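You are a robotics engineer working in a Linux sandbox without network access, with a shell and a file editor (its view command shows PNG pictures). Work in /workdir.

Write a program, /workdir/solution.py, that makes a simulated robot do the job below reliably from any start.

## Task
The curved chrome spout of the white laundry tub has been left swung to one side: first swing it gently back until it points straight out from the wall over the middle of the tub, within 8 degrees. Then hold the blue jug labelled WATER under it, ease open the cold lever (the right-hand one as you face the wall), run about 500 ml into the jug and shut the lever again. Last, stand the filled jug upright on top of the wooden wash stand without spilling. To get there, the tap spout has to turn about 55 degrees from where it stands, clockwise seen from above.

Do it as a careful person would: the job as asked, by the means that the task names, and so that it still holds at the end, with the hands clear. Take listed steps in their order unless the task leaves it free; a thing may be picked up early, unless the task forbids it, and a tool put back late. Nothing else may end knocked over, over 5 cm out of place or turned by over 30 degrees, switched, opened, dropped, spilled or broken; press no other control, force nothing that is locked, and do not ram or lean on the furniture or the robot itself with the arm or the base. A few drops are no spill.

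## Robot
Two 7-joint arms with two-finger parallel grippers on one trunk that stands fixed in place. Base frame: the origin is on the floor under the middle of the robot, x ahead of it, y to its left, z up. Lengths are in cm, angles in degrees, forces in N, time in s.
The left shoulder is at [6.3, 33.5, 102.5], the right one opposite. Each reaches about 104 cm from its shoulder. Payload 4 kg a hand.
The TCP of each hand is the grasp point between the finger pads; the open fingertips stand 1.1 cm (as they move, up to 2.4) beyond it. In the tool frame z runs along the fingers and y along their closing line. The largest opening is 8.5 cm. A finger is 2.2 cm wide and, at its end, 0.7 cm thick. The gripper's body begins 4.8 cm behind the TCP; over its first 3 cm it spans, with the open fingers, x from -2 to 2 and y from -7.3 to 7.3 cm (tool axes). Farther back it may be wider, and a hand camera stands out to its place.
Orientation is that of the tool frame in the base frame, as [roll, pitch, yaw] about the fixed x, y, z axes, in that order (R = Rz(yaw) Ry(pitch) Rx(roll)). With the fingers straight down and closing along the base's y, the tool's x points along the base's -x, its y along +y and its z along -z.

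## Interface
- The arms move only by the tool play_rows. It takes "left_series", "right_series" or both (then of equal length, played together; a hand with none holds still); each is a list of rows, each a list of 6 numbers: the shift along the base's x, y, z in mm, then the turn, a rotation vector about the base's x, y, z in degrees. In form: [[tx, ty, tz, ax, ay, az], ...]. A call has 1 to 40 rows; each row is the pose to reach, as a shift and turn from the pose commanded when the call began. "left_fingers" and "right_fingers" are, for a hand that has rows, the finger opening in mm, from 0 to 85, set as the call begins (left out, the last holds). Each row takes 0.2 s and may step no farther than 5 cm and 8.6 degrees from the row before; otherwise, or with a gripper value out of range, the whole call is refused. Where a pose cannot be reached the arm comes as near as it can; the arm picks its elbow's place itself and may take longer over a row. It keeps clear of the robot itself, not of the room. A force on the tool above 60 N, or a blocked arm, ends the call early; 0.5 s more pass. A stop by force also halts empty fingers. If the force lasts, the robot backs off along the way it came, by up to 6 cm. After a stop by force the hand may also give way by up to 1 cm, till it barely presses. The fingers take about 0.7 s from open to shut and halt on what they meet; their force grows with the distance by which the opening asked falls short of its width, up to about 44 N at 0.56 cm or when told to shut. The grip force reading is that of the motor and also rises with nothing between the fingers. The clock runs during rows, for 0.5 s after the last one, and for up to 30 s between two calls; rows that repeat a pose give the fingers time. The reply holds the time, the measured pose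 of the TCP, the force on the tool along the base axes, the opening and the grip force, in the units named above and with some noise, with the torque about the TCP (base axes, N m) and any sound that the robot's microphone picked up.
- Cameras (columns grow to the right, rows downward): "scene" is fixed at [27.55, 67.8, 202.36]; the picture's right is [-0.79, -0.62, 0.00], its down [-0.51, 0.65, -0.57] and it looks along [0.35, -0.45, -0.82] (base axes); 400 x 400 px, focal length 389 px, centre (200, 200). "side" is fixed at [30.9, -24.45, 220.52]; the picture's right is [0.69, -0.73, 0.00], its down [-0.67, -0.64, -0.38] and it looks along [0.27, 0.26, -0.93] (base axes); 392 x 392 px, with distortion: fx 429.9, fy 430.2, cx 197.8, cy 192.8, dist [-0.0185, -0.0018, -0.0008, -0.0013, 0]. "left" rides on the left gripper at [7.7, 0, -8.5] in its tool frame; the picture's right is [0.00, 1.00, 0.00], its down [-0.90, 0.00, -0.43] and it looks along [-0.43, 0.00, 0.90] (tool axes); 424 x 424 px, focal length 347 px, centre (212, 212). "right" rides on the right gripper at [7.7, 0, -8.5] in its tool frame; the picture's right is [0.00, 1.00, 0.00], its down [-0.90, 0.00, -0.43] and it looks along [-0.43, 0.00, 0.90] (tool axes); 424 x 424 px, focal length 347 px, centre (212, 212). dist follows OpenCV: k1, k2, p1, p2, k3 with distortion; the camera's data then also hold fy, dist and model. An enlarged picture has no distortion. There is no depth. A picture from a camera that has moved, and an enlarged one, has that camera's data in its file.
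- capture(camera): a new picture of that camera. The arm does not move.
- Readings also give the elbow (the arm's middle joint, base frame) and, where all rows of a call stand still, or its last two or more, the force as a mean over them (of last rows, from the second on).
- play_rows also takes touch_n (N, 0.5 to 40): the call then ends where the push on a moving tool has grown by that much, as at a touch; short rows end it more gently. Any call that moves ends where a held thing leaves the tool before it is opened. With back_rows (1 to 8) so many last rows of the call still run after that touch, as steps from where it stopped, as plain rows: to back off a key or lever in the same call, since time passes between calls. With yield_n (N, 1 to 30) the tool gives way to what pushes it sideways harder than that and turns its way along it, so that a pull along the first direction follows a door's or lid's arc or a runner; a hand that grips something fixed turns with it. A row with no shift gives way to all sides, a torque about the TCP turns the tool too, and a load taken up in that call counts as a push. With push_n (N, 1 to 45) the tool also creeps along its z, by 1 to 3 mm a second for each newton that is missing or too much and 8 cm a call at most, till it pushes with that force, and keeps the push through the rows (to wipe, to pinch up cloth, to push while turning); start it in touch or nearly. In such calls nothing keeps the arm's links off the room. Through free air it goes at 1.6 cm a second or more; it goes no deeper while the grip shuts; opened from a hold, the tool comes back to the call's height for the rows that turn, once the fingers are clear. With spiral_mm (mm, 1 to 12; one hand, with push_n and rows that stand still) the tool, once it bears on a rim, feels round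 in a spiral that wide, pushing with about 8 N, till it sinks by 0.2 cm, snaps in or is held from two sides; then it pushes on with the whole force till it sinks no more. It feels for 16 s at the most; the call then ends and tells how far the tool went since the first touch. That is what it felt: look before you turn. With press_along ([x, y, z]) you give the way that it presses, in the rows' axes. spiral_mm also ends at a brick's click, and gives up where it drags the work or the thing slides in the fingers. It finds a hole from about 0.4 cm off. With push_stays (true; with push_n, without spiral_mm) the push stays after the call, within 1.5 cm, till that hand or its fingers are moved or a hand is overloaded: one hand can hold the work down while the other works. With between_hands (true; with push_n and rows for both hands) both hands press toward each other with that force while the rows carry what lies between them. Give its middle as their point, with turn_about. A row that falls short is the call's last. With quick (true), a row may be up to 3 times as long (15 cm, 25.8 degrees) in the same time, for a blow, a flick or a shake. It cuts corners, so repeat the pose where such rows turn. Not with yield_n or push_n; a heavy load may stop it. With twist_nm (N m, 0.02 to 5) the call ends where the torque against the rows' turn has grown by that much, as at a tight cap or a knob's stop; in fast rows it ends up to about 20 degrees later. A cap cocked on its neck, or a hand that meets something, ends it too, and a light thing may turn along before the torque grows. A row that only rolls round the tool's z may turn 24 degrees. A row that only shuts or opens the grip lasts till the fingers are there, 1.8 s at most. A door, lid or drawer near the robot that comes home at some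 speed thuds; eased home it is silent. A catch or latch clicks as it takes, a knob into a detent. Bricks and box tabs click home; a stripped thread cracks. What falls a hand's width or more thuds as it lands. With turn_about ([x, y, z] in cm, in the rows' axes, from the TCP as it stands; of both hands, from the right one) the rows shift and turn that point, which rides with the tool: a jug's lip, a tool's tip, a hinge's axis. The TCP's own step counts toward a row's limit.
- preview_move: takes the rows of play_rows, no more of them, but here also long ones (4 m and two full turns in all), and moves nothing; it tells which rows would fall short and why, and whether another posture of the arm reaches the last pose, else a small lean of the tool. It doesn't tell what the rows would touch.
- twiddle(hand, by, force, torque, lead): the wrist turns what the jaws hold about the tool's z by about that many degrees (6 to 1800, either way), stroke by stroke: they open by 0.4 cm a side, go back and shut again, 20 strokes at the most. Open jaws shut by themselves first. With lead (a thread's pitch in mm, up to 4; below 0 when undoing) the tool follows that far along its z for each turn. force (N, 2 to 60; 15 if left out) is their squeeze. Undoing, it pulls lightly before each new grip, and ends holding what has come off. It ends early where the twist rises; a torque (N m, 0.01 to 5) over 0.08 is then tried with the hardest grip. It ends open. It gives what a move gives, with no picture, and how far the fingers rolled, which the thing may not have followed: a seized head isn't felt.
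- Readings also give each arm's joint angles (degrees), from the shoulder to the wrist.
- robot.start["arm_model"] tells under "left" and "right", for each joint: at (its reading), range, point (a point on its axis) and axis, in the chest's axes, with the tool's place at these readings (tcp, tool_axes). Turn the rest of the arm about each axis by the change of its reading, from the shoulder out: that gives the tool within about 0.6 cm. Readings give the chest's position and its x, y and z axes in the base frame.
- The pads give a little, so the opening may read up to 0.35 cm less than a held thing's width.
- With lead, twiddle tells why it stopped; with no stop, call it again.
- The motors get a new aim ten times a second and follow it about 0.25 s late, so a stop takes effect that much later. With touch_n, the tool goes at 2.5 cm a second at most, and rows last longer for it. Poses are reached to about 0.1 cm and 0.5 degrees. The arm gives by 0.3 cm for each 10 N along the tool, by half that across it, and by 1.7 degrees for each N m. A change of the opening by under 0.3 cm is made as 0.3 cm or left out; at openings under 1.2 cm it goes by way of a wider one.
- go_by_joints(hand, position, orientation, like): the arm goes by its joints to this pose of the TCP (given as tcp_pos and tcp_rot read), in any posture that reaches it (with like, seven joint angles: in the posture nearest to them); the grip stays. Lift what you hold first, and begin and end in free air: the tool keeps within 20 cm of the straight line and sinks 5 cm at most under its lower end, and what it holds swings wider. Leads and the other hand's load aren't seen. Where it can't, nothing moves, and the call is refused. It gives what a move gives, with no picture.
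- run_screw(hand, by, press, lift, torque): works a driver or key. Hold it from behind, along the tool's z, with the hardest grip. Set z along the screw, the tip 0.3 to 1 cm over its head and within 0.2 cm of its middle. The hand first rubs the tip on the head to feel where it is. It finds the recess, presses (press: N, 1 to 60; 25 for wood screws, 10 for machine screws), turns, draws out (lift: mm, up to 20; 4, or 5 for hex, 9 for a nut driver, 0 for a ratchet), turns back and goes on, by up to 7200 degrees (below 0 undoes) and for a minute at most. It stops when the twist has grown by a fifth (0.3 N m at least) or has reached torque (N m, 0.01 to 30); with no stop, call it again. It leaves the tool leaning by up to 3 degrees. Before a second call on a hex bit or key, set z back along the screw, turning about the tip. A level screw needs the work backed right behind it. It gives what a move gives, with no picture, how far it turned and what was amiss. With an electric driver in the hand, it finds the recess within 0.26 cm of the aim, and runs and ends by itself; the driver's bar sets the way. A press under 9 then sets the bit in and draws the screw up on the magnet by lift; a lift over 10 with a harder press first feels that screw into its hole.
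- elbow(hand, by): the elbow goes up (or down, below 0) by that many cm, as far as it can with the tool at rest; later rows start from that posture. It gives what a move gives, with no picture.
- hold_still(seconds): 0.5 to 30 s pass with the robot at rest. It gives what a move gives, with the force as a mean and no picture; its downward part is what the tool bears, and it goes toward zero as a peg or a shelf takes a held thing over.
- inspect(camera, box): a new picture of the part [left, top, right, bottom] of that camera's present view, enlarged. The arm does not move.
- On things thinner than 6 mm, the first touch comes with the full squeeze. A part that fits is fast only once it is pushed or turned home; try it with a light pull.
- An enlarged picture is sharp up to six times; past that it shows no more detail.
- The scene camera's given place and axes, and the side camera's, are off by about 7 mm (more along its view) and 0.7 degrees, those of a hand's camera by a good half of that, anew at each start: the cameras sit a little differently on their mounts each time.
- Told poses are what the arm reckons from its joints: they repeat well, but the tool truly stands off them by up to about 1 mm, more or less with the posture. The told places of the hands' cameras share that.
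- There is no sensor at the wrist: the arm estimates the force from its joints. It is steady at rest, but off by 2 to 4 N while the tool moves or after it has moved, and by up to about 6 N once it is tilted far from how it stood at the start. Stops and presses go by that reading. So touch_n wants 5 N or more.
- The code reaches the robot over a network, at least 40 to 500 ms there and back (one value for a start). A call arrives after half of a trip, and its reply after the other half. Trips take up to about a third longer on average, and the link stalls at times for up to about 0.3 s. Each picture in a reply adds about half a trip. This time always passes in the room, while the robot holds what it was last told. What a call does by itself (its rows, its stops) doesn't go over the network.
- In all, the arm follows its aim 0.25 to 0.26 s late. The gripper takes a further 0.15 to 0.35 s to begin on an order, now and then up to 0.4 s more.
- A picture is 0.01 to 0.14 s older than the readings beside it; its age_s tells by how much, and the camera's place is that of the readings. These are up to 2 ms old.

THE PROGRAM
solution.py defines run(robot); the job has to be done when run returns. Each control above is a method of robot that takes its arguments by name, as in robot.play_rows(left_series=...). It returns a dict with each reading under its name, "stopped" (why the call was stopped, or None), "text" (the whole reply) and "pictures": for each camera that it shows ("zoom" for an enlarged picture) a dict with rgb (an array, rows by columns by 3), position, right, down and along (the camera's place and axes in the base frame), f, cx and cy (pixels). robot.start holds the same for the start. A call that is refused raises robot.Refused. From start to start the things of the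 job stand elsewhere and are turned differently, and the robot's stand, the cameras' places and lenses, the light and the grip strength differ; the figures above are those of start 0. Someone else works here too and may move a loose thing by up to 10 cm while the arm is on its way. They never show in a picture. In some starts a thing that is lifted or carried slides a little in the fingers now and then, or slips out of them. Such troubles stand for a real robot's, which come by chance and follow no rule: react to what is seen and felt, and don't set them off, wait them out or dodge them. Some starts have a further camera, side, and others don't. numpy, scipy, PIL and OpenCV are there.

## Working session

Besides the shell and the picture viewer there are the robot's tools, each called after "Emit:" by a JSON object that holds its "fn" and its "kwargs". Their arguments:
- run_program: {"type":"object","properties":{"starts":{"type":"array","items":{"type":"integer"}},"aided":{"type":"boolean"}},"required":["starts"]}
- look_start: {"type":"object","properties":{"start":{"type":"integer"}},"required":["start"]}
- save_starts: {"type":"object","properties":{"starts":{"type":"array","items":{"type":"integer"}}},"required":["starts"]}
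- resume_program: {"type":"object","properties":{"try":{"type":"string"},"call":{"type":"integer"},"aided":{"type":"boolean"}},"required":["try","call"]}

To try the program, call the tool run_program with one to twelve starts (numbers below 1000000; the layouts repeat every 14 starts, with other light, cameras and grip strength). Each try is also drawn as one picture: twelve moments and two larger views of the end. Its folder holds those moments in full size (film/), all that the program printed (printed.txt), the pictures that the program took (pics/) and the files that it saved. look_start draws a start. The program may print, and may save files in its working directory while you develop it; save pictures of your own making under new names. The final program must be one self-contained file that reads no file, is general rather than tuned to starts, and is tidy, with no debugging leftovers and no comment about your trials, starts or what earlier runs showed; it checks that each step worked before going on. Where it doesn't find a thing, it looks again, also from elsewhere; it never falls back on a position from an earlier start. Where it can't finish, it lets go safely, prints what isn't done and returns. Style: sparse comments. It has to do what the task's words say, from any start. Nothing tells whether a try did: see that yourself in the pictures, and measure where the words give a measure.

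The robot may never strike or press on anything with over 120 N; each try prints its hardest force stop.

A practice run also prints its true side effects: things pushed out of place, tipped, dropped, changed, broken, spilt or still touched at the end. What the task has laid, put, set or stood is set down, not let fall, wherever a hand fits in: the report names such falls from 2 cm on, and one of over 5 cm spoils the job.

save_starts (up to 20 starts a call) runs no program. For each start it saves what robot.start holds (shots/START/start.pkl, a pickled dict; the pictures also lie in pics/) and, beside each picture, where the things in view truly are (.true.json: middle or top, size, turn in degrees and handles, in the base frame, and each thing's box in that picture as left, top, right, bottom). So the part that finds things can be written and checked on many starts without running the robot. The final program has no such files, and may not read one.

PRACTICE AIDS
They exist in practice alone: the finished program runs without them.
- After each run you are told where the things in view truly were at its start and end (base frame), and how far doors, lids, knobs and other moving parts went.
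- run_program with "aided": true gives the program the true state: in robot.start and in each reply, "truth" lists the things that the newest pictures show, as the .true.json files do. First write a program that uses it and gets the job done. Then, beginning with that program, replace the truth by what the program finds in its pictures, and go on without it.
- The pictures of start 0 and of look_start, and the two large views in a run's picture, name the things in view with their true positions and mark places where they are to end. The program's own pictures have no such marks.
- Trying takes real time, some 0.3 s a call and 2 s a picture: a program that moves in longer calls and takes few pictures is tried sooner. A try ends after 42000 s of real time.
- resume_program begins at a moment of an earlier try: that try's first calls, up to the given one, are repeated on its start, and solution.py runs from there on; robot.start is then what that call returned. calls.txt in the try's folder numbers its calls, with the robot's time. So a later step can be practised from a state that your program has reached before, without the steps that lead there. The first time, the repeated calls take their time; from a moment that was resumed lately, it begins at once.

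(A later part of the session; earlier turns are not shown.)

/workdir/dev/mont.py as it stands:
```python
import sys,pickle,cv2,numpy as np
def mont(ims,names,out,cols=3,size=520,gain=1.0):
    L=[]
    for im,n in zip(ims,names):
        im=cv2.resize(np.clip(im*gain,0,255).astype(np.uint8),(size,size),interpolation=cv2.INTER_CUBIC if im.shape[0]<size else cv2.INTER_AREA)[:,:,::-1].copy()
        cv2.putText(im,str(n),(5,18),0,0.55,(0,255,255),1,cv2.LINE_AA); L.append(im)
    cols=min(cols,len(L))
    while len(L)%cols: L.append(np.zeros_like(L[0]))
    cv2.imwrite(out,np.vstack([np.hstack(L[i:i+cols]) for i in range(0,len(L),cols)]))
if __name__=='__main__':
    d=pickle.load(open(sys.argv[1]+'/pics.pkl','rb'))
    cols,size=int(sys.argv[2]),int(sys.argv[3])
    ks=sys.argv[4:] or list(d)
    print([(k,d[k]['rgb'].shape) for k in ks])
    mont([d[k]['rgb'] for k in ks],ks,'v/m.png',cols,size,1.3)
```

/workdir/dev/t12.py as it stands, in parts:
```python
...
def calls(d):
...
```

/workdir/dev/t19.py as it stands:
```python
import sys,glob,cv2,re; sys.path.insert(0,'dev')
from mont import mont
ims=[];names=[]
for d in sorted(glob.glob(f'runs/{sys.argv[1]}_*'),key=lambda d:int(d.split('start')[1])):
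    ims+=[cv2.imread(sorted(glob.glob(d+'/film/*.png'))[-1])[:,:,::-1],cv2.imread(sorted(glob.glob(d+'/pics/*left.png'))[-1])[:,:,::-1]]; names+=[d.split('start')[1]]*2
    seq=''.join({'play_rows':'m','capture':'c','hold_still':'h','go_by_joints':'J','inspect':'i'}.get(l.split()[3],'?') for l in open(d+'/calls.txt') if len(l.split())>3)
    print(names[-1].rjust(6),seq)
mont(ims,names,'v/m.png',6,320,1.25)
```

View /workdir/v/m.png

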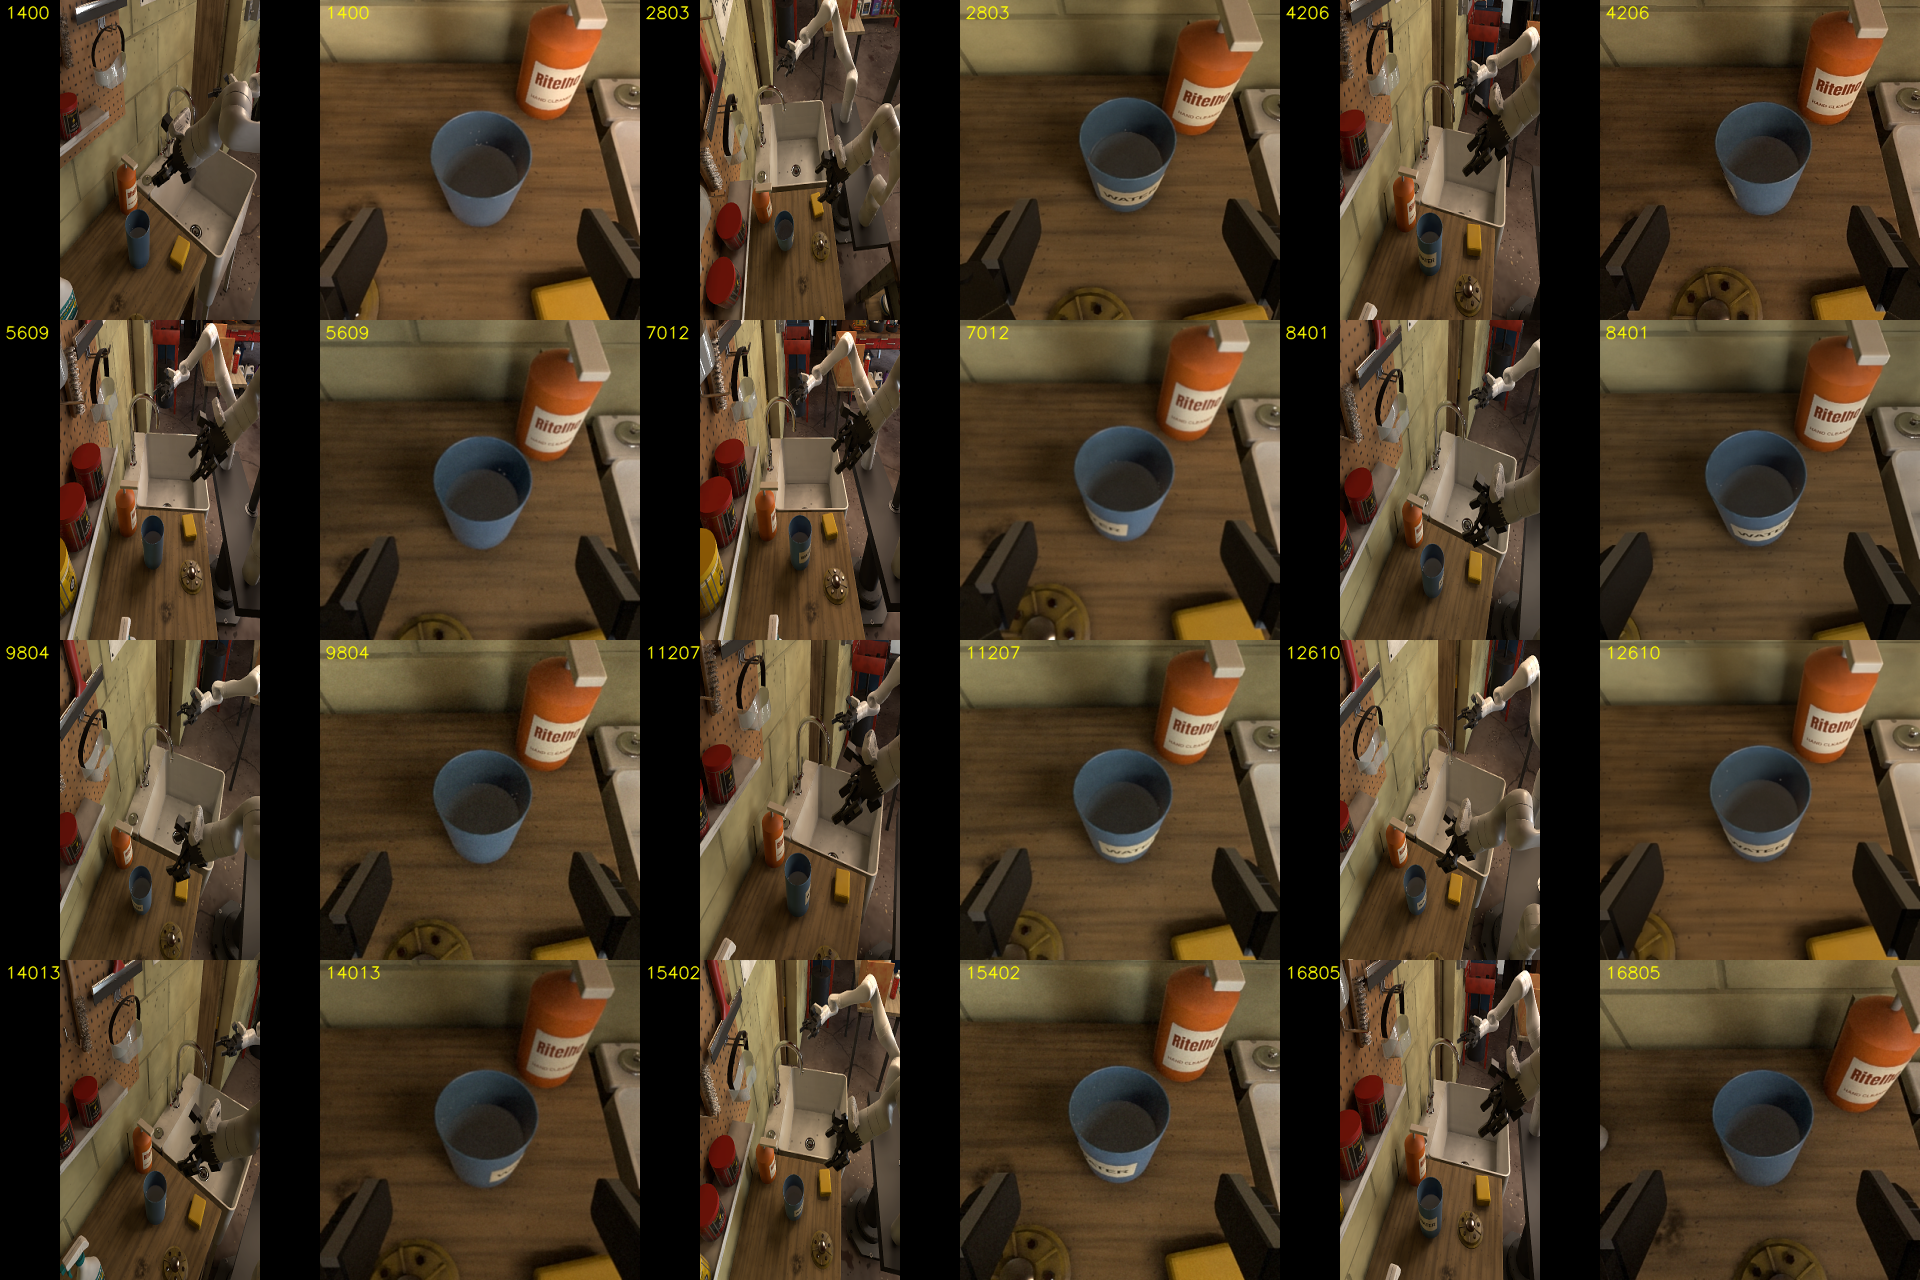

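Emit:
{"fn": "run_program", "kwargs": {"starts": [271828,314159,161803,577215,693147,141421,173205,223606,866025,434294,301029,918273]}}

```text
start 271828: the program ran to its end; ended at 181 s after 80 calls; force stops 0; side effects: none; picture: runs/018_start271828/film.png
truly, at the start (base frame, cm): tap spout middle [88.7, -21.4, 113.0], turned to 55.0 degrees (shut 0.0, open 60.0); water jug middle [76.3, 24.3, 97.0], turned 170.0 degrees; wash stand top [71.0, 38.0, 90.0], turned -90.0 degrees; wash sponge middle [54.0, 27.0, 91.8]
truly, at the end (base frame, cm): tap spout middle [85.4, -15.1, 113.0], turned to 0.3 degrees (shut 0.0, open 60.0); water jug middle [70.4, 32.9, 97.0], turned -140.0 degrees; wash stand top [71.0, 38.0, 90.0], turned -90.0 degrees; cold tap middle [93.2, -21.4, 93.1], turned to -0.0 degrees (shut 0.0, open 85.0); hand cleaner pump middle [86.1, 27.0, 110.6], slid to -0.0 (shut 0.0, open 2.2); wash sponge middle [54.0, 27.0, 91.8]; hardware tin middle [91.7, 50.6, 135.0], turned -91.0 degrees; muddy hub cover middle [54.0, 45.5, 91.6], turned -90.0 degrees; safety goggles middle [93.4, 27.8, 142.7], turned 90.0 degrees; hot tap middle [93.2, -8.7, 93.1], turned to 0.0 degrees (shut 0.0, open 85.0); hand cleaner bottle middle [89.0, 27.0, 98.5], turned -90.0 degrees
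truly, parts that move: tap spout turns from 0 (shut) to 60 (open) degrees: 55 at the start, 0.3 to 55 on the way, 0.3 at the end; hand cleaner pump slides from 0 (shut) to 22 (open) mm: -0 at the start, -0 to -0 on the way, -0 at the end; cold tap turns from 0 (shut) to 85 (open) degrees: -0 at the start, -0 to 29.1 on the way, -0 at the end; hot tap turns from 0 (shut) to 85 (open) degrees: 0 at the start, 0 to 0 on the way, 0 at the end
The jug stands on the wash stand; its water line shows about 528 ml.

start 314159: the program ran to its end; ended at 203 s after 105 calls; force stops 0; side effects: none; picture: runs/018_start314159/film.png
truly, at the start (base frame, cm): tap spout middle [73.7, -21.4, 113.0], turned to 55.0 degrees (shut 0.0, open 60.0); water jug middle [76.7, 44.7, 97.0], turned -30.0 degrees; wash stand top [56.0, 38.0, 90.0], turned -90.0 degrees; wash sponge middle [39.0, 27.0, 91.8]; hand cleaner pump middle [71.1, 27.0, 110.6], slid to -0.0 (shut 0.0, open 2.2)
truly, at the end (base frame, cm): tap spout middle [70.4, -15.1, 113.0], turned to 0.2 degrees (shut 0.0, open 60.0); water jug middle [56.5, 36.6, 97.0], turned -45.0 degrees; wash stand top [56.0, 38.0, 90.0], turned -90.0 degrees; cold tap middle [78.2, -21.4, 93.1], turned to -0.0 degrees (shut 0.0, open 85.0); hand cleaner pump middle [71.1, 27.0, 110.6], slid to -0.0 (shut 0.0, open 2.2); hardware tin middle [76.7, 50.6, 135.0], turned -91.0 degrees; wash sponge middle [39.0, 27.0, 91.8]; safety goggles middle [78.4, 27.8, 142.7], turned 90.0 degrees; muddy hub cover middle [39.0, 47.3, 91.6], turned -90.0 degrees; hot tap middle [78.2, -8.7, 93.1], turned to 0.0 degrees (shut 0.0, open 85.0); hardware tin middle [77.2, 62.3, 135.0], turned -93.0 degrees; hand cleaner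 bottle middle [74.0, 27.0, 98.5], turned -90.0 degrees
truly, parts that move: tap spout turns from 0 (shut) to 60 (open) degrees: 55 at the start, 0.2 to 55 on the way, 0.2 at the end; hand cleaner pump slides from 0 (shut) to 22 (open) mm: -0 at the start, -0 to -0 on the way, -0 at the end; cold tap turns from 0 (shut) to 85 (open) degrees: -0 at the start, -0 to 29.3 on the way, -0 at the end; hot tap turns from 0 (shut) to 85 (open) degrees: 0 at the start, 0 to 0 on the way, 0 at the end
The jug stands on the wash stand; its water line shows about 464 ml.

start 161803: the program ran to its end; ended at 177 s after 87 calls; force stops 0; side effects: none; picture: runs/018_start161803/film.png
truly, at the start (base frame, cm): tap spout middle [78.7, -21.4, 113.0], turned to 55.0 degrees (shut 0.0, open 60.0); water jug middle [73.3, 44.9, 97.0], turned 119.0 degrees; wash stand top [61.0, 38.0, 90.0], turned -90.0 degrees; wash sponge middle [44.0, 27.0, 91.8]; muddy hub cover middle [48.6, 41.0, 91.6], turned -90.0 degrees; hand cleaner pump middle [76.1, 27.0, 110.6], slid to -0.0 (shut 0.0, open 2.2)
truly, at the end (base frame, cm): tap spout middle [75.4, -15.0, 113.0], turned to -0.2 degrees (shut 0.0, open 60.0); water jug middle [67.2, 42.8, 97.0], turned 125.0 degrees; wash stand top [61.0, 38.0, 90.0], turned -90.0 degrees; cold tap middle [83.2, -21.4, 93.1], turned to -0.0 degrees (shut 0.0, open 85.0); hand cleaner pump middle [76.1, 27.0, 110.6], slid to -0.0 (shut 0.0, open 2.2); hardware tin middle [81.7, 50.6, 135.0], turned -91.0 degrees; muddy hub cover middle [48.6, 41.0, 91.6], turned -90.0 degrees; safety goggles middle [83.4, 27.8, 142.7], turned 90.0 degrees; wash sponge middle [44.0, 27.0, 91.8]; hot tap middle [83.2, -8.7, 93.1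], turned to 0.0 degrees (shut 0.0, open 85.0); hardware tin middle [82.2, 62.3, 135.0], turned -93.0 degrees; hand cleaner bottle middle [79.0, 27.0, 98.5], turned -90.0 degrees
truly, parts that move: tap spout turns from 0 (shut) to 60 (open) degrees: 55 at the start, -0.2 to 55 on the way, -0.2 at the end; hand cleaner pump slides from 0 (shut) to 22 (open) mm: -0 at the start, -0 to -0 on the way, -0 at the end; cold tap turns from 0 (shut) to 85 (open) degrees: -0 at the start, -0 to 30.2 on the way, -0 at the end; hot tap turns from 0 (shut) to 85 (open) degrees: 0 at the start, 0 to 0 on the way, 0 at the end
The jug stands on the wash stand; its water line shows about 504 ml.

start 577215: the program ran to its end; ended at 173 s after 88 calls; force stops 0; side effects: none; picture: runs/018_start577215/film.png
truly, at the start (base frame, cm): tap spout middle [78.7, -21.4, 113.0], turned to 55.0 degrees (shut 0.0, open 60.0); water jug middle [67.3, 42.2, 97.0], turned 75.0 degrees; wash stand top [61.0, 38.0, 90.0], turned -90.0 degrees; wash sponge middle [44.0, 27.0, 91.8]; hand cleaner pump middle [76.1, 27.0, 110.6], slid to -0.0 (shut 0.0, open 2.2); muddy hub cover middle [44.0, 45.1, 91.6], turned -90.0 degrees
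truly, at the end (base frame, cm): tap spout middle [75.4, -14.9, 113.0], turned to -1.2 degrees (shut 0.0, open 60.0); water jug middle [61.6, 38.3, 97.0], turned 77.0 degrees; wash stand top [61.0, 38.0, 90.0], turned -90.0 degrees; cold tap middle [83.2, -21.4, 93.1], turned to -0.0 degrees (shut 0.0, open 85.0); hand cleaner pump middle [76.1, 27.0, 110.6], slid to -0.0 (shut 0.0, open 2.2); wash sponge middle [44.0, 27.0, 91.8]; hardware tin middle [81.7, 50.6, 135.0], turned -91.0 degrees; muddy hub cover middle [44.0, 45.1, 91.6], turned -90.0 degrees; safety goggles middle [83.4, 27.8, 142.7], turned 90.0 degrees; hot tap middle [83.2, -8.7, 93.1], turned to 0.0 degrees (shut 0.0, open 85.0); hardware tin middle [82.2, 62.3, 135.0], turned -93.0 degrees; hand cleaner bottle middle [79.0, 27.0, 98.5], turned -90.0 degrees
truly, parts that move: tap spout turns from 0 (shut) to 60 (open) degrees: 55 at the start, -1.2 to 55 on the way, -1.2 at the end; hand cleaner pump slides from 0 (shut) to 22 (open) mm: -0 at the start, -0 to -0 on the way, -0 at the end; cold tap turns from 0 (shut) to 85 (open) degrees: -0 at the start, -0 to 30.2 on the way, -0 at the end; hot tap turns from 0 (shut) to 85 (open) degrees: 0 at the start, 0 to 0 on the way, 0 at the end
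The jug stands on the wash stand; its water line shows about 508 ml.

start 693147: the program ran to its end; ended at 182 s after 76 calls; force stops 0; side effects: none; picture: runs/018_start693147/film.png
truly, at the start (base frame, cm): tap spout middle [78.7, -21.4, 113.0], turned to 55.0 degrees (shut 0.0, open 60.0); water jug middle [75.1, 55.3, 97.0], turned -65.0 degrees; wash stand top [61.0, 38.0, 90.0], turned -90.0 degrees; wash sponge middle [44.0, 27.0, 91.8]; hand cleaner pump middle [76.1, 27.0, 110.6], slid to -0.0 (shut 0.0, open 2.2)
truly, at the end (base frame, cm): tap spout middle [75.4, -14.8, 113.0], turned to -1.5 degrees (shut 0.0, open 60.0); water jug middle [61.0, 39.2, 97.0], turned -47.0 degrees; wash stand top [61.0, 38.0, 90.0], turned -90.0 degrees; cold tap middle [83.2, -21.4, 93.1], turned to -0.0 degrees (shut 0.0, open 85.0); hand cleaner pump middle [76.1, 27.0, 110.6], slid to -0.0 (shut 0.0, open 2.2); wash sponge middle [44.0, 27.0, 91.8]; hardware tin middle [81.7, 50.6, 135.0], turned -91.0 degrees; safety goggles middle [83.4, 27.8, 142.7], turned 90.0 degrees; muddy hub cover middle [44.0, 52.1, 91.6], turned -90.0 degrees; hot tap middle [83.2, -8.7, 93.1], turned to 0.0 degrees (shut 0.0, open 85.0); hardware tin middle [82.2, 62.3, 135.0], turned -93.0 degrees
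truly, parts that move: tap spout turns from 0 (shut) to 60 (open) degrees: 55 at the start, -1.5 to 55 on the way, -1.5 at the end; hand cleaner pump slides from 0 (shut) to 22 (open) mm: -0 at the start, -0 to -0 on the way, -0 at the end; cold tap turns from 0 (shut) to 85 (open) degrees: -0 at the start, -0 to 29.1 on the way, -0 at the end; hot tap turns from 0 (shut) to 85 (open) degrees: 0 at the start, 0 to 0 on the way, 0 at the end
The jug stands on the wash stand; its water line shows about 500 ml.

start 141421: the program ran to its end; ended at 184 s after 75 calls; force stops 0; side effects: none; picture: runs/018_start141421/film.png
truly, at the start (base frame, cm): tap spout middle [78.7, -21.4, 113.0], turned to 55.0 degrees (shut 0.0, open 60.0); water jug middle [75.1, 55.3, 97.0], turned -65.0 degrees; wash stand top [61.0, 38.0, 90.0], turned -90.0 degrees; wash sponge middle [44.0, 27.0, 91.8]
truly, at the end (base frame, cm): tap spout middle [75.4, -14.9, 113.0], turned to -0.8 degrees (shut 0.0, open 60.0); water jug middle [61.6, 38.9, 97.0], turned -75.0 degrees; wash stand top [61.0, 38.0, 90.0], turned -90.0 degrees; cold tap middle [83.2, -21.4, 93.1], turned to -0.0 degrees (shut 0.0, open 85.0); hand cleaner pump middle [76.1, 27.0, 110.6], slid to -0.0 (shut 0.0, open 2.2); hardware tin middle [81.7, 50.6, 135.0], turned -91.0 degrees; wash sponge middle [44.0, 27.0, 91.8]; safety goggles middle [83.4, 27.8, 142.7], turned 90.0 degrees; muddy hub cover middle [44.0, 52.1, 91.6], turned -90.0 degrees; hot tap middle [83.2, -8.7, 93.1], turned to 0.0 degrees (shut 0.0, open 85.0); hardware tin middle [82.2, 62.3, 135.0], turned -93.0 degrees; hand cleaner bottle middle [79.0, 27.0, 98.5], turned -90.0 degrees
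truly, parts that move: tap spout turns from 0 (shut) to 60 (open) degrees: 55 at the start, -0.8 to 55 on the way, -0.8 at the end; hand cleaner pump slides from 0 (shut) to 22 (open) mm: -0 at the start, -0 to -0 on the way, -0 at the end; cold tap turns from 0 (shut) to 85 (open) degrees: -0 at the start, -0 to 30.1 on the way, -0 at the end; hot tap turns from 0 (shut) to 85 (open) degrees: 0 at the start, 0 to 0 on the way, 0 at the end
The jug stands on the wash stand; its water line shows about 508 ml.

start 173205: the program ran to its end; ended at 185 s after 75 calls; force stops 0; side effects: none; picture: runs/018_start173205/film.png
truly, at the start (base frame, cm): tap spout middle [83.7, -21.4, 113.0], turned to 55.0 degrees (shut 0.0, open 60.0); water jug middle [68.5, 28.7, 97.0], turned 151.0 degrees; wash stand top [66.0, 38.0, 90.0], turned -90.0 degrees; wash sponge middle [49.0, 27.0, 91.8]
truly, at the end (base frame, cm): tap spout middle [80.4, -14.9, 113.0], turned to -0.7 degrees (shut 0.0, open 60.0); water jug middle [66.1, 39.3, 97.0], turned 151.0 degrees; wash stand top [66.0, 38.0, 90.0], turned -90.0 degrees; cold tap middle [88.2, -21.4, 93.1], turned to -0.0 degrees (shut 0.0, open 85.0); hand cleaner pump middle [81.1, 27.0, 110.6], slid to -0.0 (shut 0.0, open 2.2); wash sponge middle [49.0, 27.0, 91.8]; hardware tin middle [86.7, 50.6, 135.0], turned -91.0 degrees; safety goggles middle [88.4, 27.8, 142.7], turned 90.0 degrees; hot tap middle [88.2, -8.7, 93.1], turned to 0.0 degrees (shut 0.0, open 85.0); muddy hub cover middle [49.0, 54.0, 91.6], turned -90.0 degrees
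truly, parts that move: tap spout turns from 0 (shut) to 60 (open) degrees: 55 at the start, -0.7 to 55 on the way, -0.7 at the end; hand cleaner pump slides from 0 (shut) to 22 (open) mm: -0 at the start, -0 to -0 on the way, -0 at the end; cold tap turns from 0 (shut) to 85 (open) degrees: -0 at the start, -0 to 29.2 on the way, -0 at the end; hot tap turns from 0 (shut) to 85 (open) degrees: 0 at the start, 0 to 0 on the way, 0 at the end
The jug stands on the wash stand; its water line shows about 512 ml.

start 223606: the program ran to its end; ended at 167 s after 77 calls; force stops 0; side effects: none; picture: runs/018_start223606/film.png
truly, at the start (base frame, cm): tap spout middle [83.7, -21.4, 113.0], turned to 55.0 degrees (shut 0.0, open 60.0); water jug middle [77.6, 42.6, 97.0], turned -145.0 degrees; wash stand top [66.0, 38.0, 90.0], turned -90.0 degrees; wash sponge middle [49.0, 27.0, 91.8]
truly, at the end (base frame, cm): tap spout middle [80.4, -15.1, 113.0], turned to 0.2 degrees (shut 0.0, open 60.0); water jug middle [67.2, 38.6, 97.0], turned -139.0 degrees; wash stand top [66.0, 38.0, 90.0], turned -90.0 degrees; cold tap middle [88.2, -21.4, 93.1], turned to -0.0 degrees (shut 0.0, open 85.0); hand cleaner pump middle [81.1, 27.0, 110.6], slid to -0.0 (shut 0.0, open 2.2); hardware tin middle [86.7, 50.6, 135.0], turned -91.0 degrees; wash sponge middle [49.0, 27.0, 91.8]; safety goggles middle [88.4, 27.8, 142.7], turned 90.0 degrees; muddy hub cover middle [49.0, 48.8, 91.6], turned -90.0 degrees; hot tap middle [88.2, -8.7, 93.1], turned to 0.0 degrees (shut 0.0, open 85.0); hardware tin middle [87.2, 62.3, 135.0], turned -93.0 degrees; hand cleaner bottle middle [84.0, 27.0, 98.5], turned -90.0 degrees
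truly, parts that move: tap spout turns from 0 (shut) to 60 (open) degrees: 55 at the start, 0.2 to 55 on the way, 0.2 at the end; hand cleaner pump slides from 0 (shut) to 22 (open) mm: -0 at the start, -0 to -0 on the way, -0 at the end; cold tap turns from 0 (shut) to 85 (open) degrees: -0 at the start, -0 to 29.5 on the way, -0 at the end; hot tap turns from 0 (shut) to 85 (open) degrees: 0 at the start, 0 to 0 on the way, 0 at the end
The jug stands on the wash stand; its water line shows about 528 ml.

start 866025: the program ran to its end; ended at 197 s after 94 calls; force stops 0; side effects: none; picture: runs/018_start866025/film.png
truly, at the start (base frame, cm): tap spout middle [73.7, -21.4, 113.0], turned to 55.0 degrees (shut 0.0, open 60.0); water jug middle [76.7, 44.7, 97.0], turned -30.0 degrees; wash stand top [56.0, 38.0, 90.0], turned -90.0 degrees; wash sponge middle [39.0, 27.0, 91.8]; hand cleaner pump middle [71.1, 27.0, 110.6], slid to -0.0 (shut 0.0, open 2.2); muddy hub cover middle [39.0, 47.3, 91.6], turned -90.0 degrees
truly, at the end (base frame, cm): tap spout middle [70.4, -15.1, 113.0], turned to 0.6 degrees (shut 0.0, open 60.0); water jug middle [56.3, 38.3, 97.0], turned -44.0 degrees; wash stand top [56.0, 38.0, 90.0], turned -90.0 degrees; cold tap middle [78.2, -21.4, 93.1], turned to -0.0 degrees (shut 0.0, open 85.0); hand cleaner pump middle [71.1, 27.0, 110.6], slid to -0.0 (shut 0.0, open 2.2); wash sponge middle [39.0, 27.0, 91.8]; hardware tin middle [76.7, 50.6, 135.0], turned -91.0 degrees; safety goggles middle [78.4, 27.8, 142.7], turned 90.0 degrees; muddy hub cover middle [39.0, 47.3, 91.6], turned -90.0 degrees; hot tap middle [78.2, -8.7, 93.1], turned to 0.0 degrees (shut 0.0, open 85.0); hardware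 tin middle [77.2, 62.3, 135.0], turned -93.0 degrees; hand cleaner bottle middle [74.0, 27.0, 98.5], turned -90.0 degrees
truly, parts that move: tap spout turns from 0 (shut) to 60 (open) degrees: 55 at the start, 0.6 to 55 on the way, 0.6 at the end; hand cleaner pump slides from 0 (shut) to 22 (open) mm: -0 at the start, -0 to -0 on the way, -0 at the end; cold tap turns from 0 (shut) to 85 (open) degrees: -0 at the start, -0 to 29.5 on the way, -0 at the end; hot tap turns from 0 (shut) to 85 (open) degrees: 0 at the start, 0 to 0 on the way, 0 at the end
The jug stands on the wash stand; its water line shows about 488 ml.

start 434294: the program ran to its end; ended at 165 s after 76 calls; force stops 0; side effects: none; picture: runs/018_start434294/film.png
truly, at the start (base frame, cm): tap spout middle [83.7, -16.4, 113.0], turned to 55.0 degrees (shut 0.0, open 60.0); water jug middle [47.5, 45.8, 97.0], turned 43.0 degrees; wash stand top [66.0, 43.0, 90.0], turned -90.0 degrees; wash sponge middle [49.0, 32.0, 91.8]
truly, at the end (base frame, cm): tap spout middle [80.4, -9.9, 113.0], turned to -1.0 degrees (shut 0.0, open 60.0); water jug middle [67.6, 44.1, 97.0], turned 26.0 degrees; wash stand top [66.0, 43.0, 90.0], turned -90.0 degrees; cold tap middle [88.2, -16.4, 93.1], turned to -0.0 degrees (shut 0.0, open 85.0); hand cleaner pump middle [81.1, 32.0, 110.6], slid to -0.0 (shut 0.0, open 2.2); hardware tin middle [86.7, 55.6, 135.0], turned -91.0 degrees; wash sponge middle [49.0, 32.0, 91.8]; safety goggles middle [88.4, 32.9, 142.7], turned 90.0 degrees; hot tap middle [88.2, -3.6, 93.1], turned to 0.0 degrees (shut 0.0, open 85.0); muddy hub cover middle [49.0, 62.9, 91.6], turned -90.0 degrees; hardware tin middle [87.2, 67.3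, 135.0], turned -93.0 degrees; hand cleaner bottle middle [84.0, 32.0, 98.5], turned -90.0 degrees
truly, parts that move: tap spout turns from 0 (shut) to 60 (open) degrees: 55 at the start, -1 to 55 on the way, -1 at the end; hand cleaner pump slides from 0 (shut) to 22 (open) mm: -0 at the start, -0 to -0 on the way, -0 at the end; cold tap turns from 0 (shut) to 85 (open) degrees: -0 at the start, -0 to 30.2 on the way, -0 at the end; hot tap turns from 0 (shut) to 85 (open) degrees: 0 at the start, 0 to 0 on the way, 0 at the end
The jug stands on the wash stand; its water line shows about 496 ml.

start 301029: the program ran to its end; ended at 192 s after 90 calls; force stops 0; side effects: none; picture: runs/018_start301029/film.png
truly, at the start (base frame, cm): tap spout middle [78.7, -21.4, 113.0], turned to 55.0 degrees (shut 0.0, open 60.0); water jug middle [82.1, 45.0, 97.0], turned -64.0 degrees; wash stand top [61.0, 38.0, 90.0], turned -90.0 degrees; wash sponge middle [44.0, 27.0, 91.8]; hand cleaner pump middle [76.1, 27.0, 110.6], slid to -0.0 (shut 0.0, open 2.2)
truly, at the end (base frame, cm): tap spout middle [75.4, -14.9, 113.0], turned to -1.0 degrees (shut 0.0, open 60.0); water jug middle [61.0, 38.4, 97.0], turned -74.0 degrees; wash stand top [61.0, 38.0, 90.0], turned -90.0 degrees; cold tap middle [83.2, -21.4, 93.1], turned to -0.0 degrees (shut 0.0, open 85.0); hand cleaner pump middle [76.1, 27.0, 110.6], slid to -0.0 (shut 0.0, open 2.2); wash sponge middle [44.0, 27.0, 91.8]; hardware tin middle [81.7, 50.6, 135.0], turned -91.0 degrees; safety goggles middle [83.4, 27.8, 142.7], turned 90.0 degrees; hot tap middle [83.2, -8.7, 93.1], turned to 0.0 degrees (shut 0.0, open 85.0); muddy hub cover middle [44.0, 59.5, 91.6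], turned -90.0 degrees; hardware tin middle [82.2, 62.3, 135.0], turned -93.0 degrees
truly, parts that move: tap spout turns from 0 (shut) to 60 (open) degrees: 55 at the start, -1 to 55 on the way, -1 at the end; hand cleaner pump slides from 0 (shut) to 22 (open) mm: -0 at the start, -0 to -0 on the way, -0 at the end; cold tap turns from 0 (shut) to 85 (open) degrees: -0 at the start, -0 to 29.7 on the way, -0 at the end; hot tap turns from 0 (shut) to 85 (open) degrees: 0 at the start, 0 to 0 on the way, 0 at the end
The jug stands on the wash stand; its water line shows about 520 ml.

start 918273: the program ran to its end; ended at 183 s after 90 calls; force stops 0; side effects: none; picture: runs/018_start918273/film.png
truly, at the start (base frame, cm): tap spout middle [73.7, -21.4, 113.0], turned to 55.0 degrees (shut 0.0, open 60.0); water jug middle [76.7, 44.7, 97.0], turned -30.0 degrees; wash stand top [56.0, 38.0, 90.0], turned -90.0 degrees; wash sponge middle [39.0, 27.0, 91.8]; hand cleaner pump middle [71.1, 27.0, 110.6], slid to -0.0 (shut 0.0, open 2.2); muddy hub cover middle [39.0, 47.3, 91.6], turned -90.0 degrees
truly, at the end (base frame, cm): tap spout middle [70.4, -15.1, 113.0], turned to 0.5 degrees (shut 0.0, open 60.0); water jug middle [56.4, 38.4, 97.0], turned -38.0 degrees; wash stand top [56.0, 38.0, 90.0], turned -90.0 degrees; cold tap middle [78.2, -21.4, 93.1], turned to -0.0 degrees (shut 0.0, open 85.0); hand cleaner pump middle [71.1, 27.0, 110.6], slid to -0.0 (shut 0.0, open 2.2); wash sponge middle [39.0, 27.0, 91.8]; hardware tin middle [76.7, 50.6, 135.0], turned -91.0 degrees; safety goggles middle [78.4, 27.8, 142.7], turned 90.0 degrees; muddy hub cover middle [39.0, 47.3, 91.6], turned -90.0 degrees; hot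 tap middle [78.2, -8.7, 93.1], turned to 0.0 degrees (shut 0.0, open 85.0); hand cleaner bottle middle [74.0, 27.0, 98.5], turned -90.0 degrees
truly, parts that move: tap spout turns from 0 (shut) to 60 (open) degrees: 55 at the start, 0.5 to 55 on the way, 0.5 at the end; hand cleaner pump slides from 0 (shut) to 22 (open) mm: -0 at the start, -0 to -0 on the way, -0 at the end; cold tap turns from 0 (shut) to 85 (open) degrees: -0 at the start, -0 to 29.9 on the way, -0 at the end; hot tap turns from 0 (shut) to 85 (open) degrees: 0 at the start, 0 to 0 on the way, 0 at the end
The jug stands on the wash stand; its water line shows about 492 ml.
```

```bash
cd /workdir && python dev/t19.py 018; python - <<'E'
for d in ('015_start160','012_start141'):
    print(d[-3:].rjust(6),''.join({'play_rows':'m','capture':'c','hold_still':'h','go_by_joints':'J','inspect':'i'}.get(l.split()[3],'?') for l in open(f'/workdir/runs/{d}/calls.txt') if len(l.split())>3),'(known slip-out)')
E
```

```text
141421 JJmcmcmcJmcmmmmmmmcmmcimcmcmcmcmmcmmcmmmhmhhhhhhhhhmmmhhhhhhcmmccmcmcmmmmcm
161803 JJmcmcmcJmcmmmmmmmcmmcimcmcmcmcmmcmmmmcmcmcmmcmcmmmhmhhhhhhhhhhmmmhhhhhhcmmccmcmcmmmmcm
173205 JJmcmcmcJmcmmmmmmmcmmcimcmcmcmcmmcmcmmmhmhhhhhhhhhhmmmhhhhhhcmmccmcmcmmmmcm
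223606 JJmcmcmcJmcmmmmmmmcmmcimcmcmcmcmmcmmcmmmhmhhhhhhhhhhhmmmhhhhhhcmmccmcmcmmmmcm
271828 JJmcmcmcJmcmmmmmmmcmmcimcmcmcmcmcmcmmcmcmmmhmhhhhhhhhhhhmmmhhhhhhcmmccmcmcmmmmcm
301029 JJmcmcmcJmcmmmmmmmcmmcimcmccmcmcmmcmcmmmmcmcmcmmcmcmmmhmhhhhhhhhhhmmmhhhhhhcmmccmcmcmmmmcm
314159 JJmcmcmcJmcmmmmmmmcmmcimcmccmcmcmmcmcmmmmccmcmcmmcmcmmmmcmcmcmmcmcmmmhmhhhhhhhhhhmmmhhhhhhcmmccmcmcmmmmcm
434294 JJmcmcmcJmcmmmmmmmcmmcimcmcmcmcmmcmmcmmmhmhhhhhhhhhhmmmhhhhhhcmmccmcmcmmmmcm
577215 JJmcmcmcJmcmmmmmmmcmmcimcmcmcmcmmcmmmmcmcmcmmcmcmmmhmhhhhhhhhhhhmmmhhhhhhcmmccmcmcmmmmcm
693147 JJmcmcmcJmcmmmmmmmcmmcimcmcmcmcmmcmmcmmmhmhhhhhhhhhhmmmhhhhhhcmmccmcmcmmmmcm
866025 JJmcmcmcJmcmmmmmmmcmmcimcmccmcmcmmcmcmmmmcmcmcmcmcmmcmcmmmhmhhhhhhhhhhmmmhhhhhhcmmccmcmcmmmmcm
918273 JJmcmcmcJmcmmmmmmmcmmcimcmccmcmcmmcmcmmmmcmcmcmmcmcmmmhmhhhhhhhhhhmmmhhhhhhcmmccmcmcmmmmcm
   160 JJmcmcmcJmcmmmmmmmcmmcimcmcmcmcmmcmmmmcmcmcmmcmcmmmhmhhhhhhhhhhhhmmmhhhhcmmccmcmcmmmmcm (known slip-out)
   141 JJmccJmcmmmmmmmcmmcimcmccmcmcmmcmmmmcmcmcmmcmcmmmhmhhhhhhhhhhhmmmhhhhcmmccmcmcmmmmcm (known slip-out)
```

View /workdir/v/m.png

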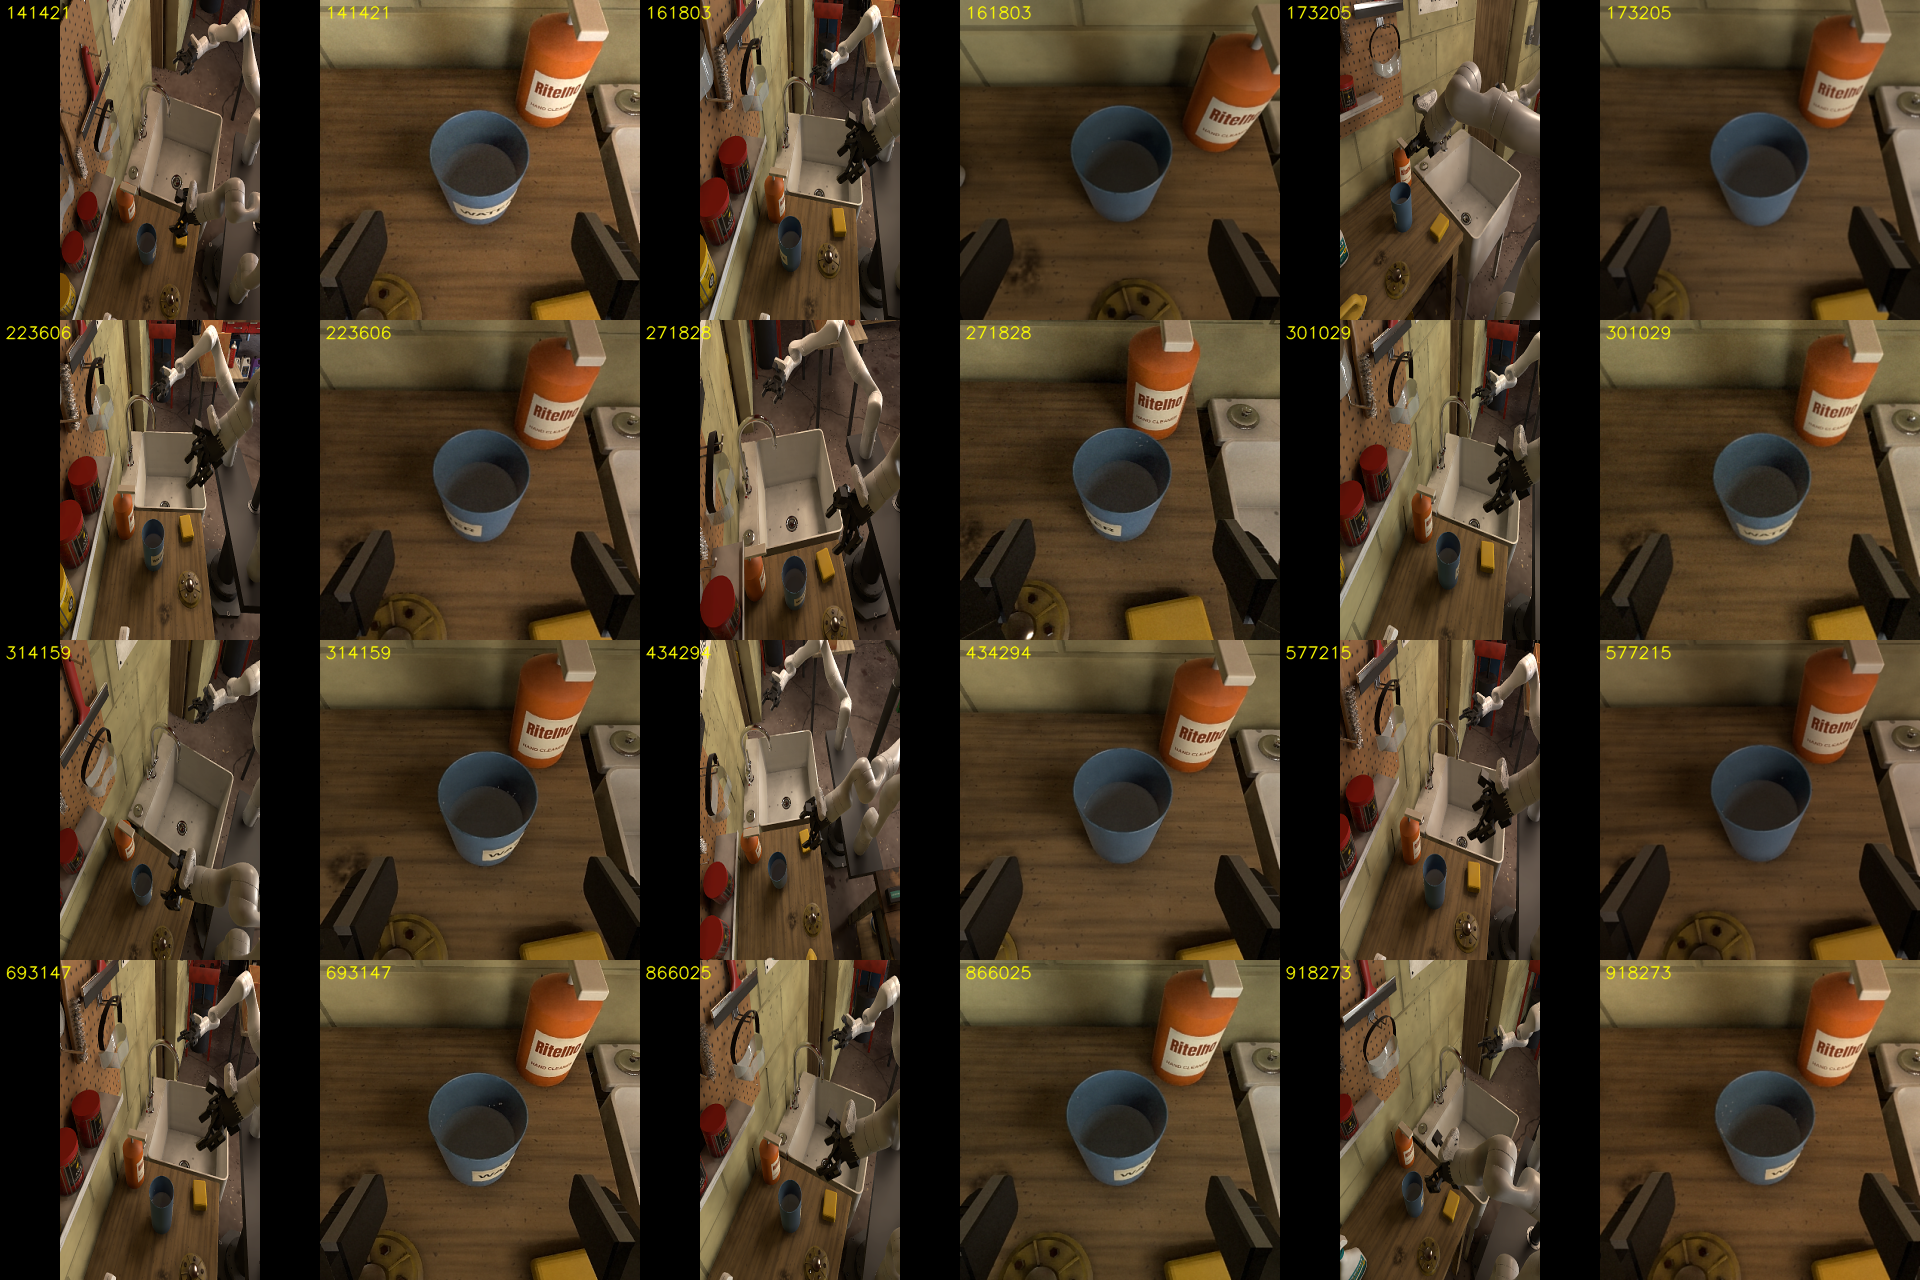

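```bash
cd /workdir && python - <<'E'
import sys,glob,cv2,json; sys.path.insert(0,'dev')
from mont import mont
ims=[];names=[]
for s,r in ((161803,range(2,7)),(577215,range(2,7)),(314159,range(6,11))):
    F=sorted(glob.glob(f'runs/018_start{s}/pics/*left.png')); F=[f for f in F if '/000_' not in f]
    for i in r: ims.append(cv2.imread(F[i])[:,:,::-1]); names.append(f'{s} {F[i].split("/")[-1][:3]}')
mont(ims,names,'v/m.png',5,300,1.3)
E
cmp solution.py runs/018_start161803/solution.py && echo "solution.py is the tested file"
```

```text
solution.py is the tested file
```

View /workdir/v/m.png

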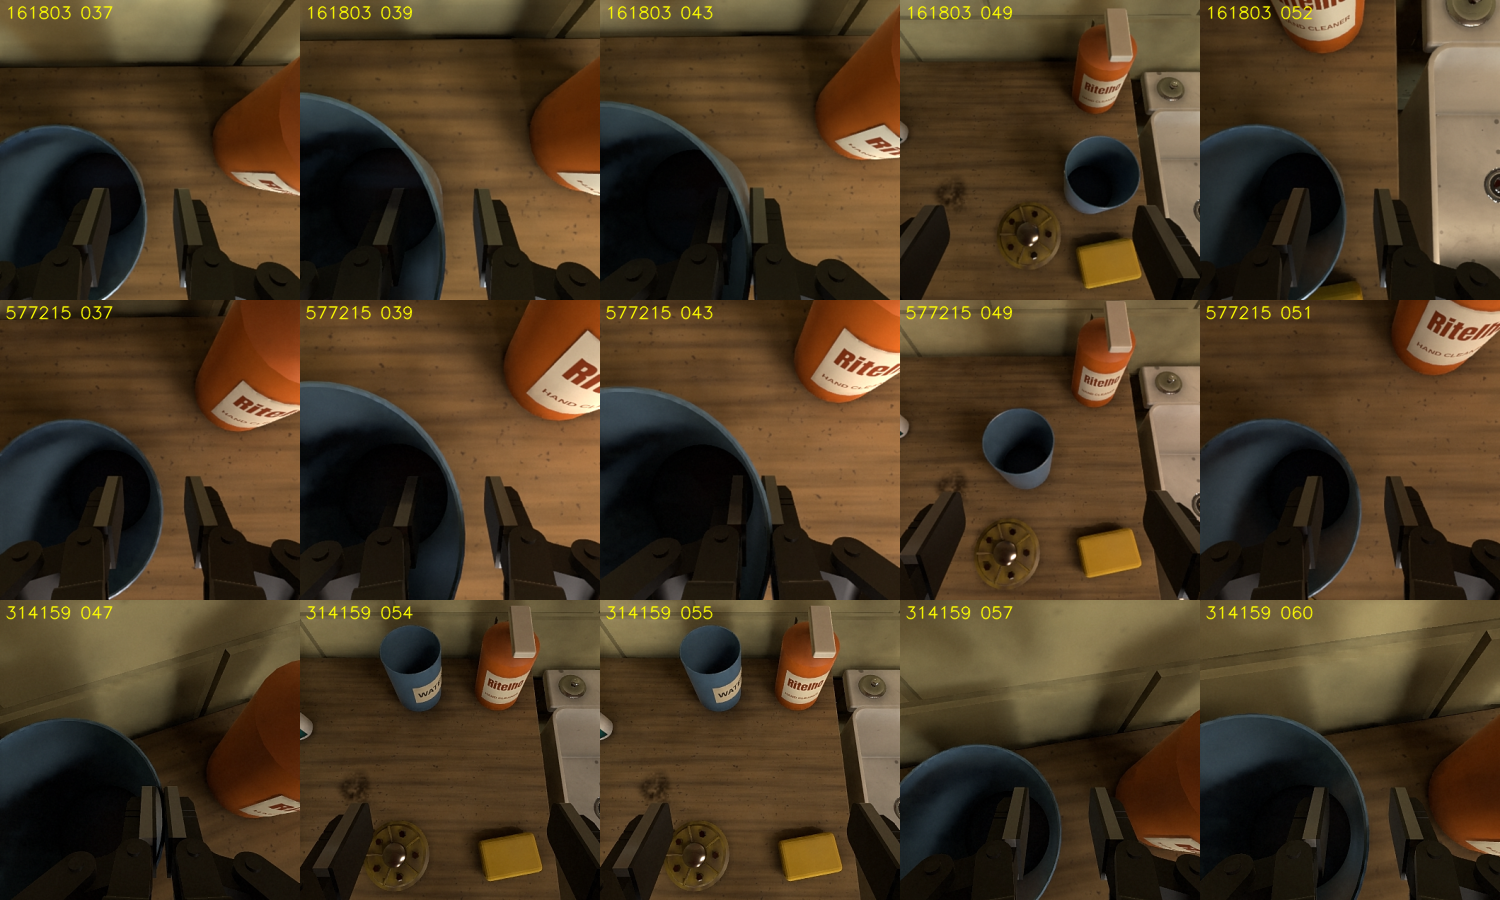

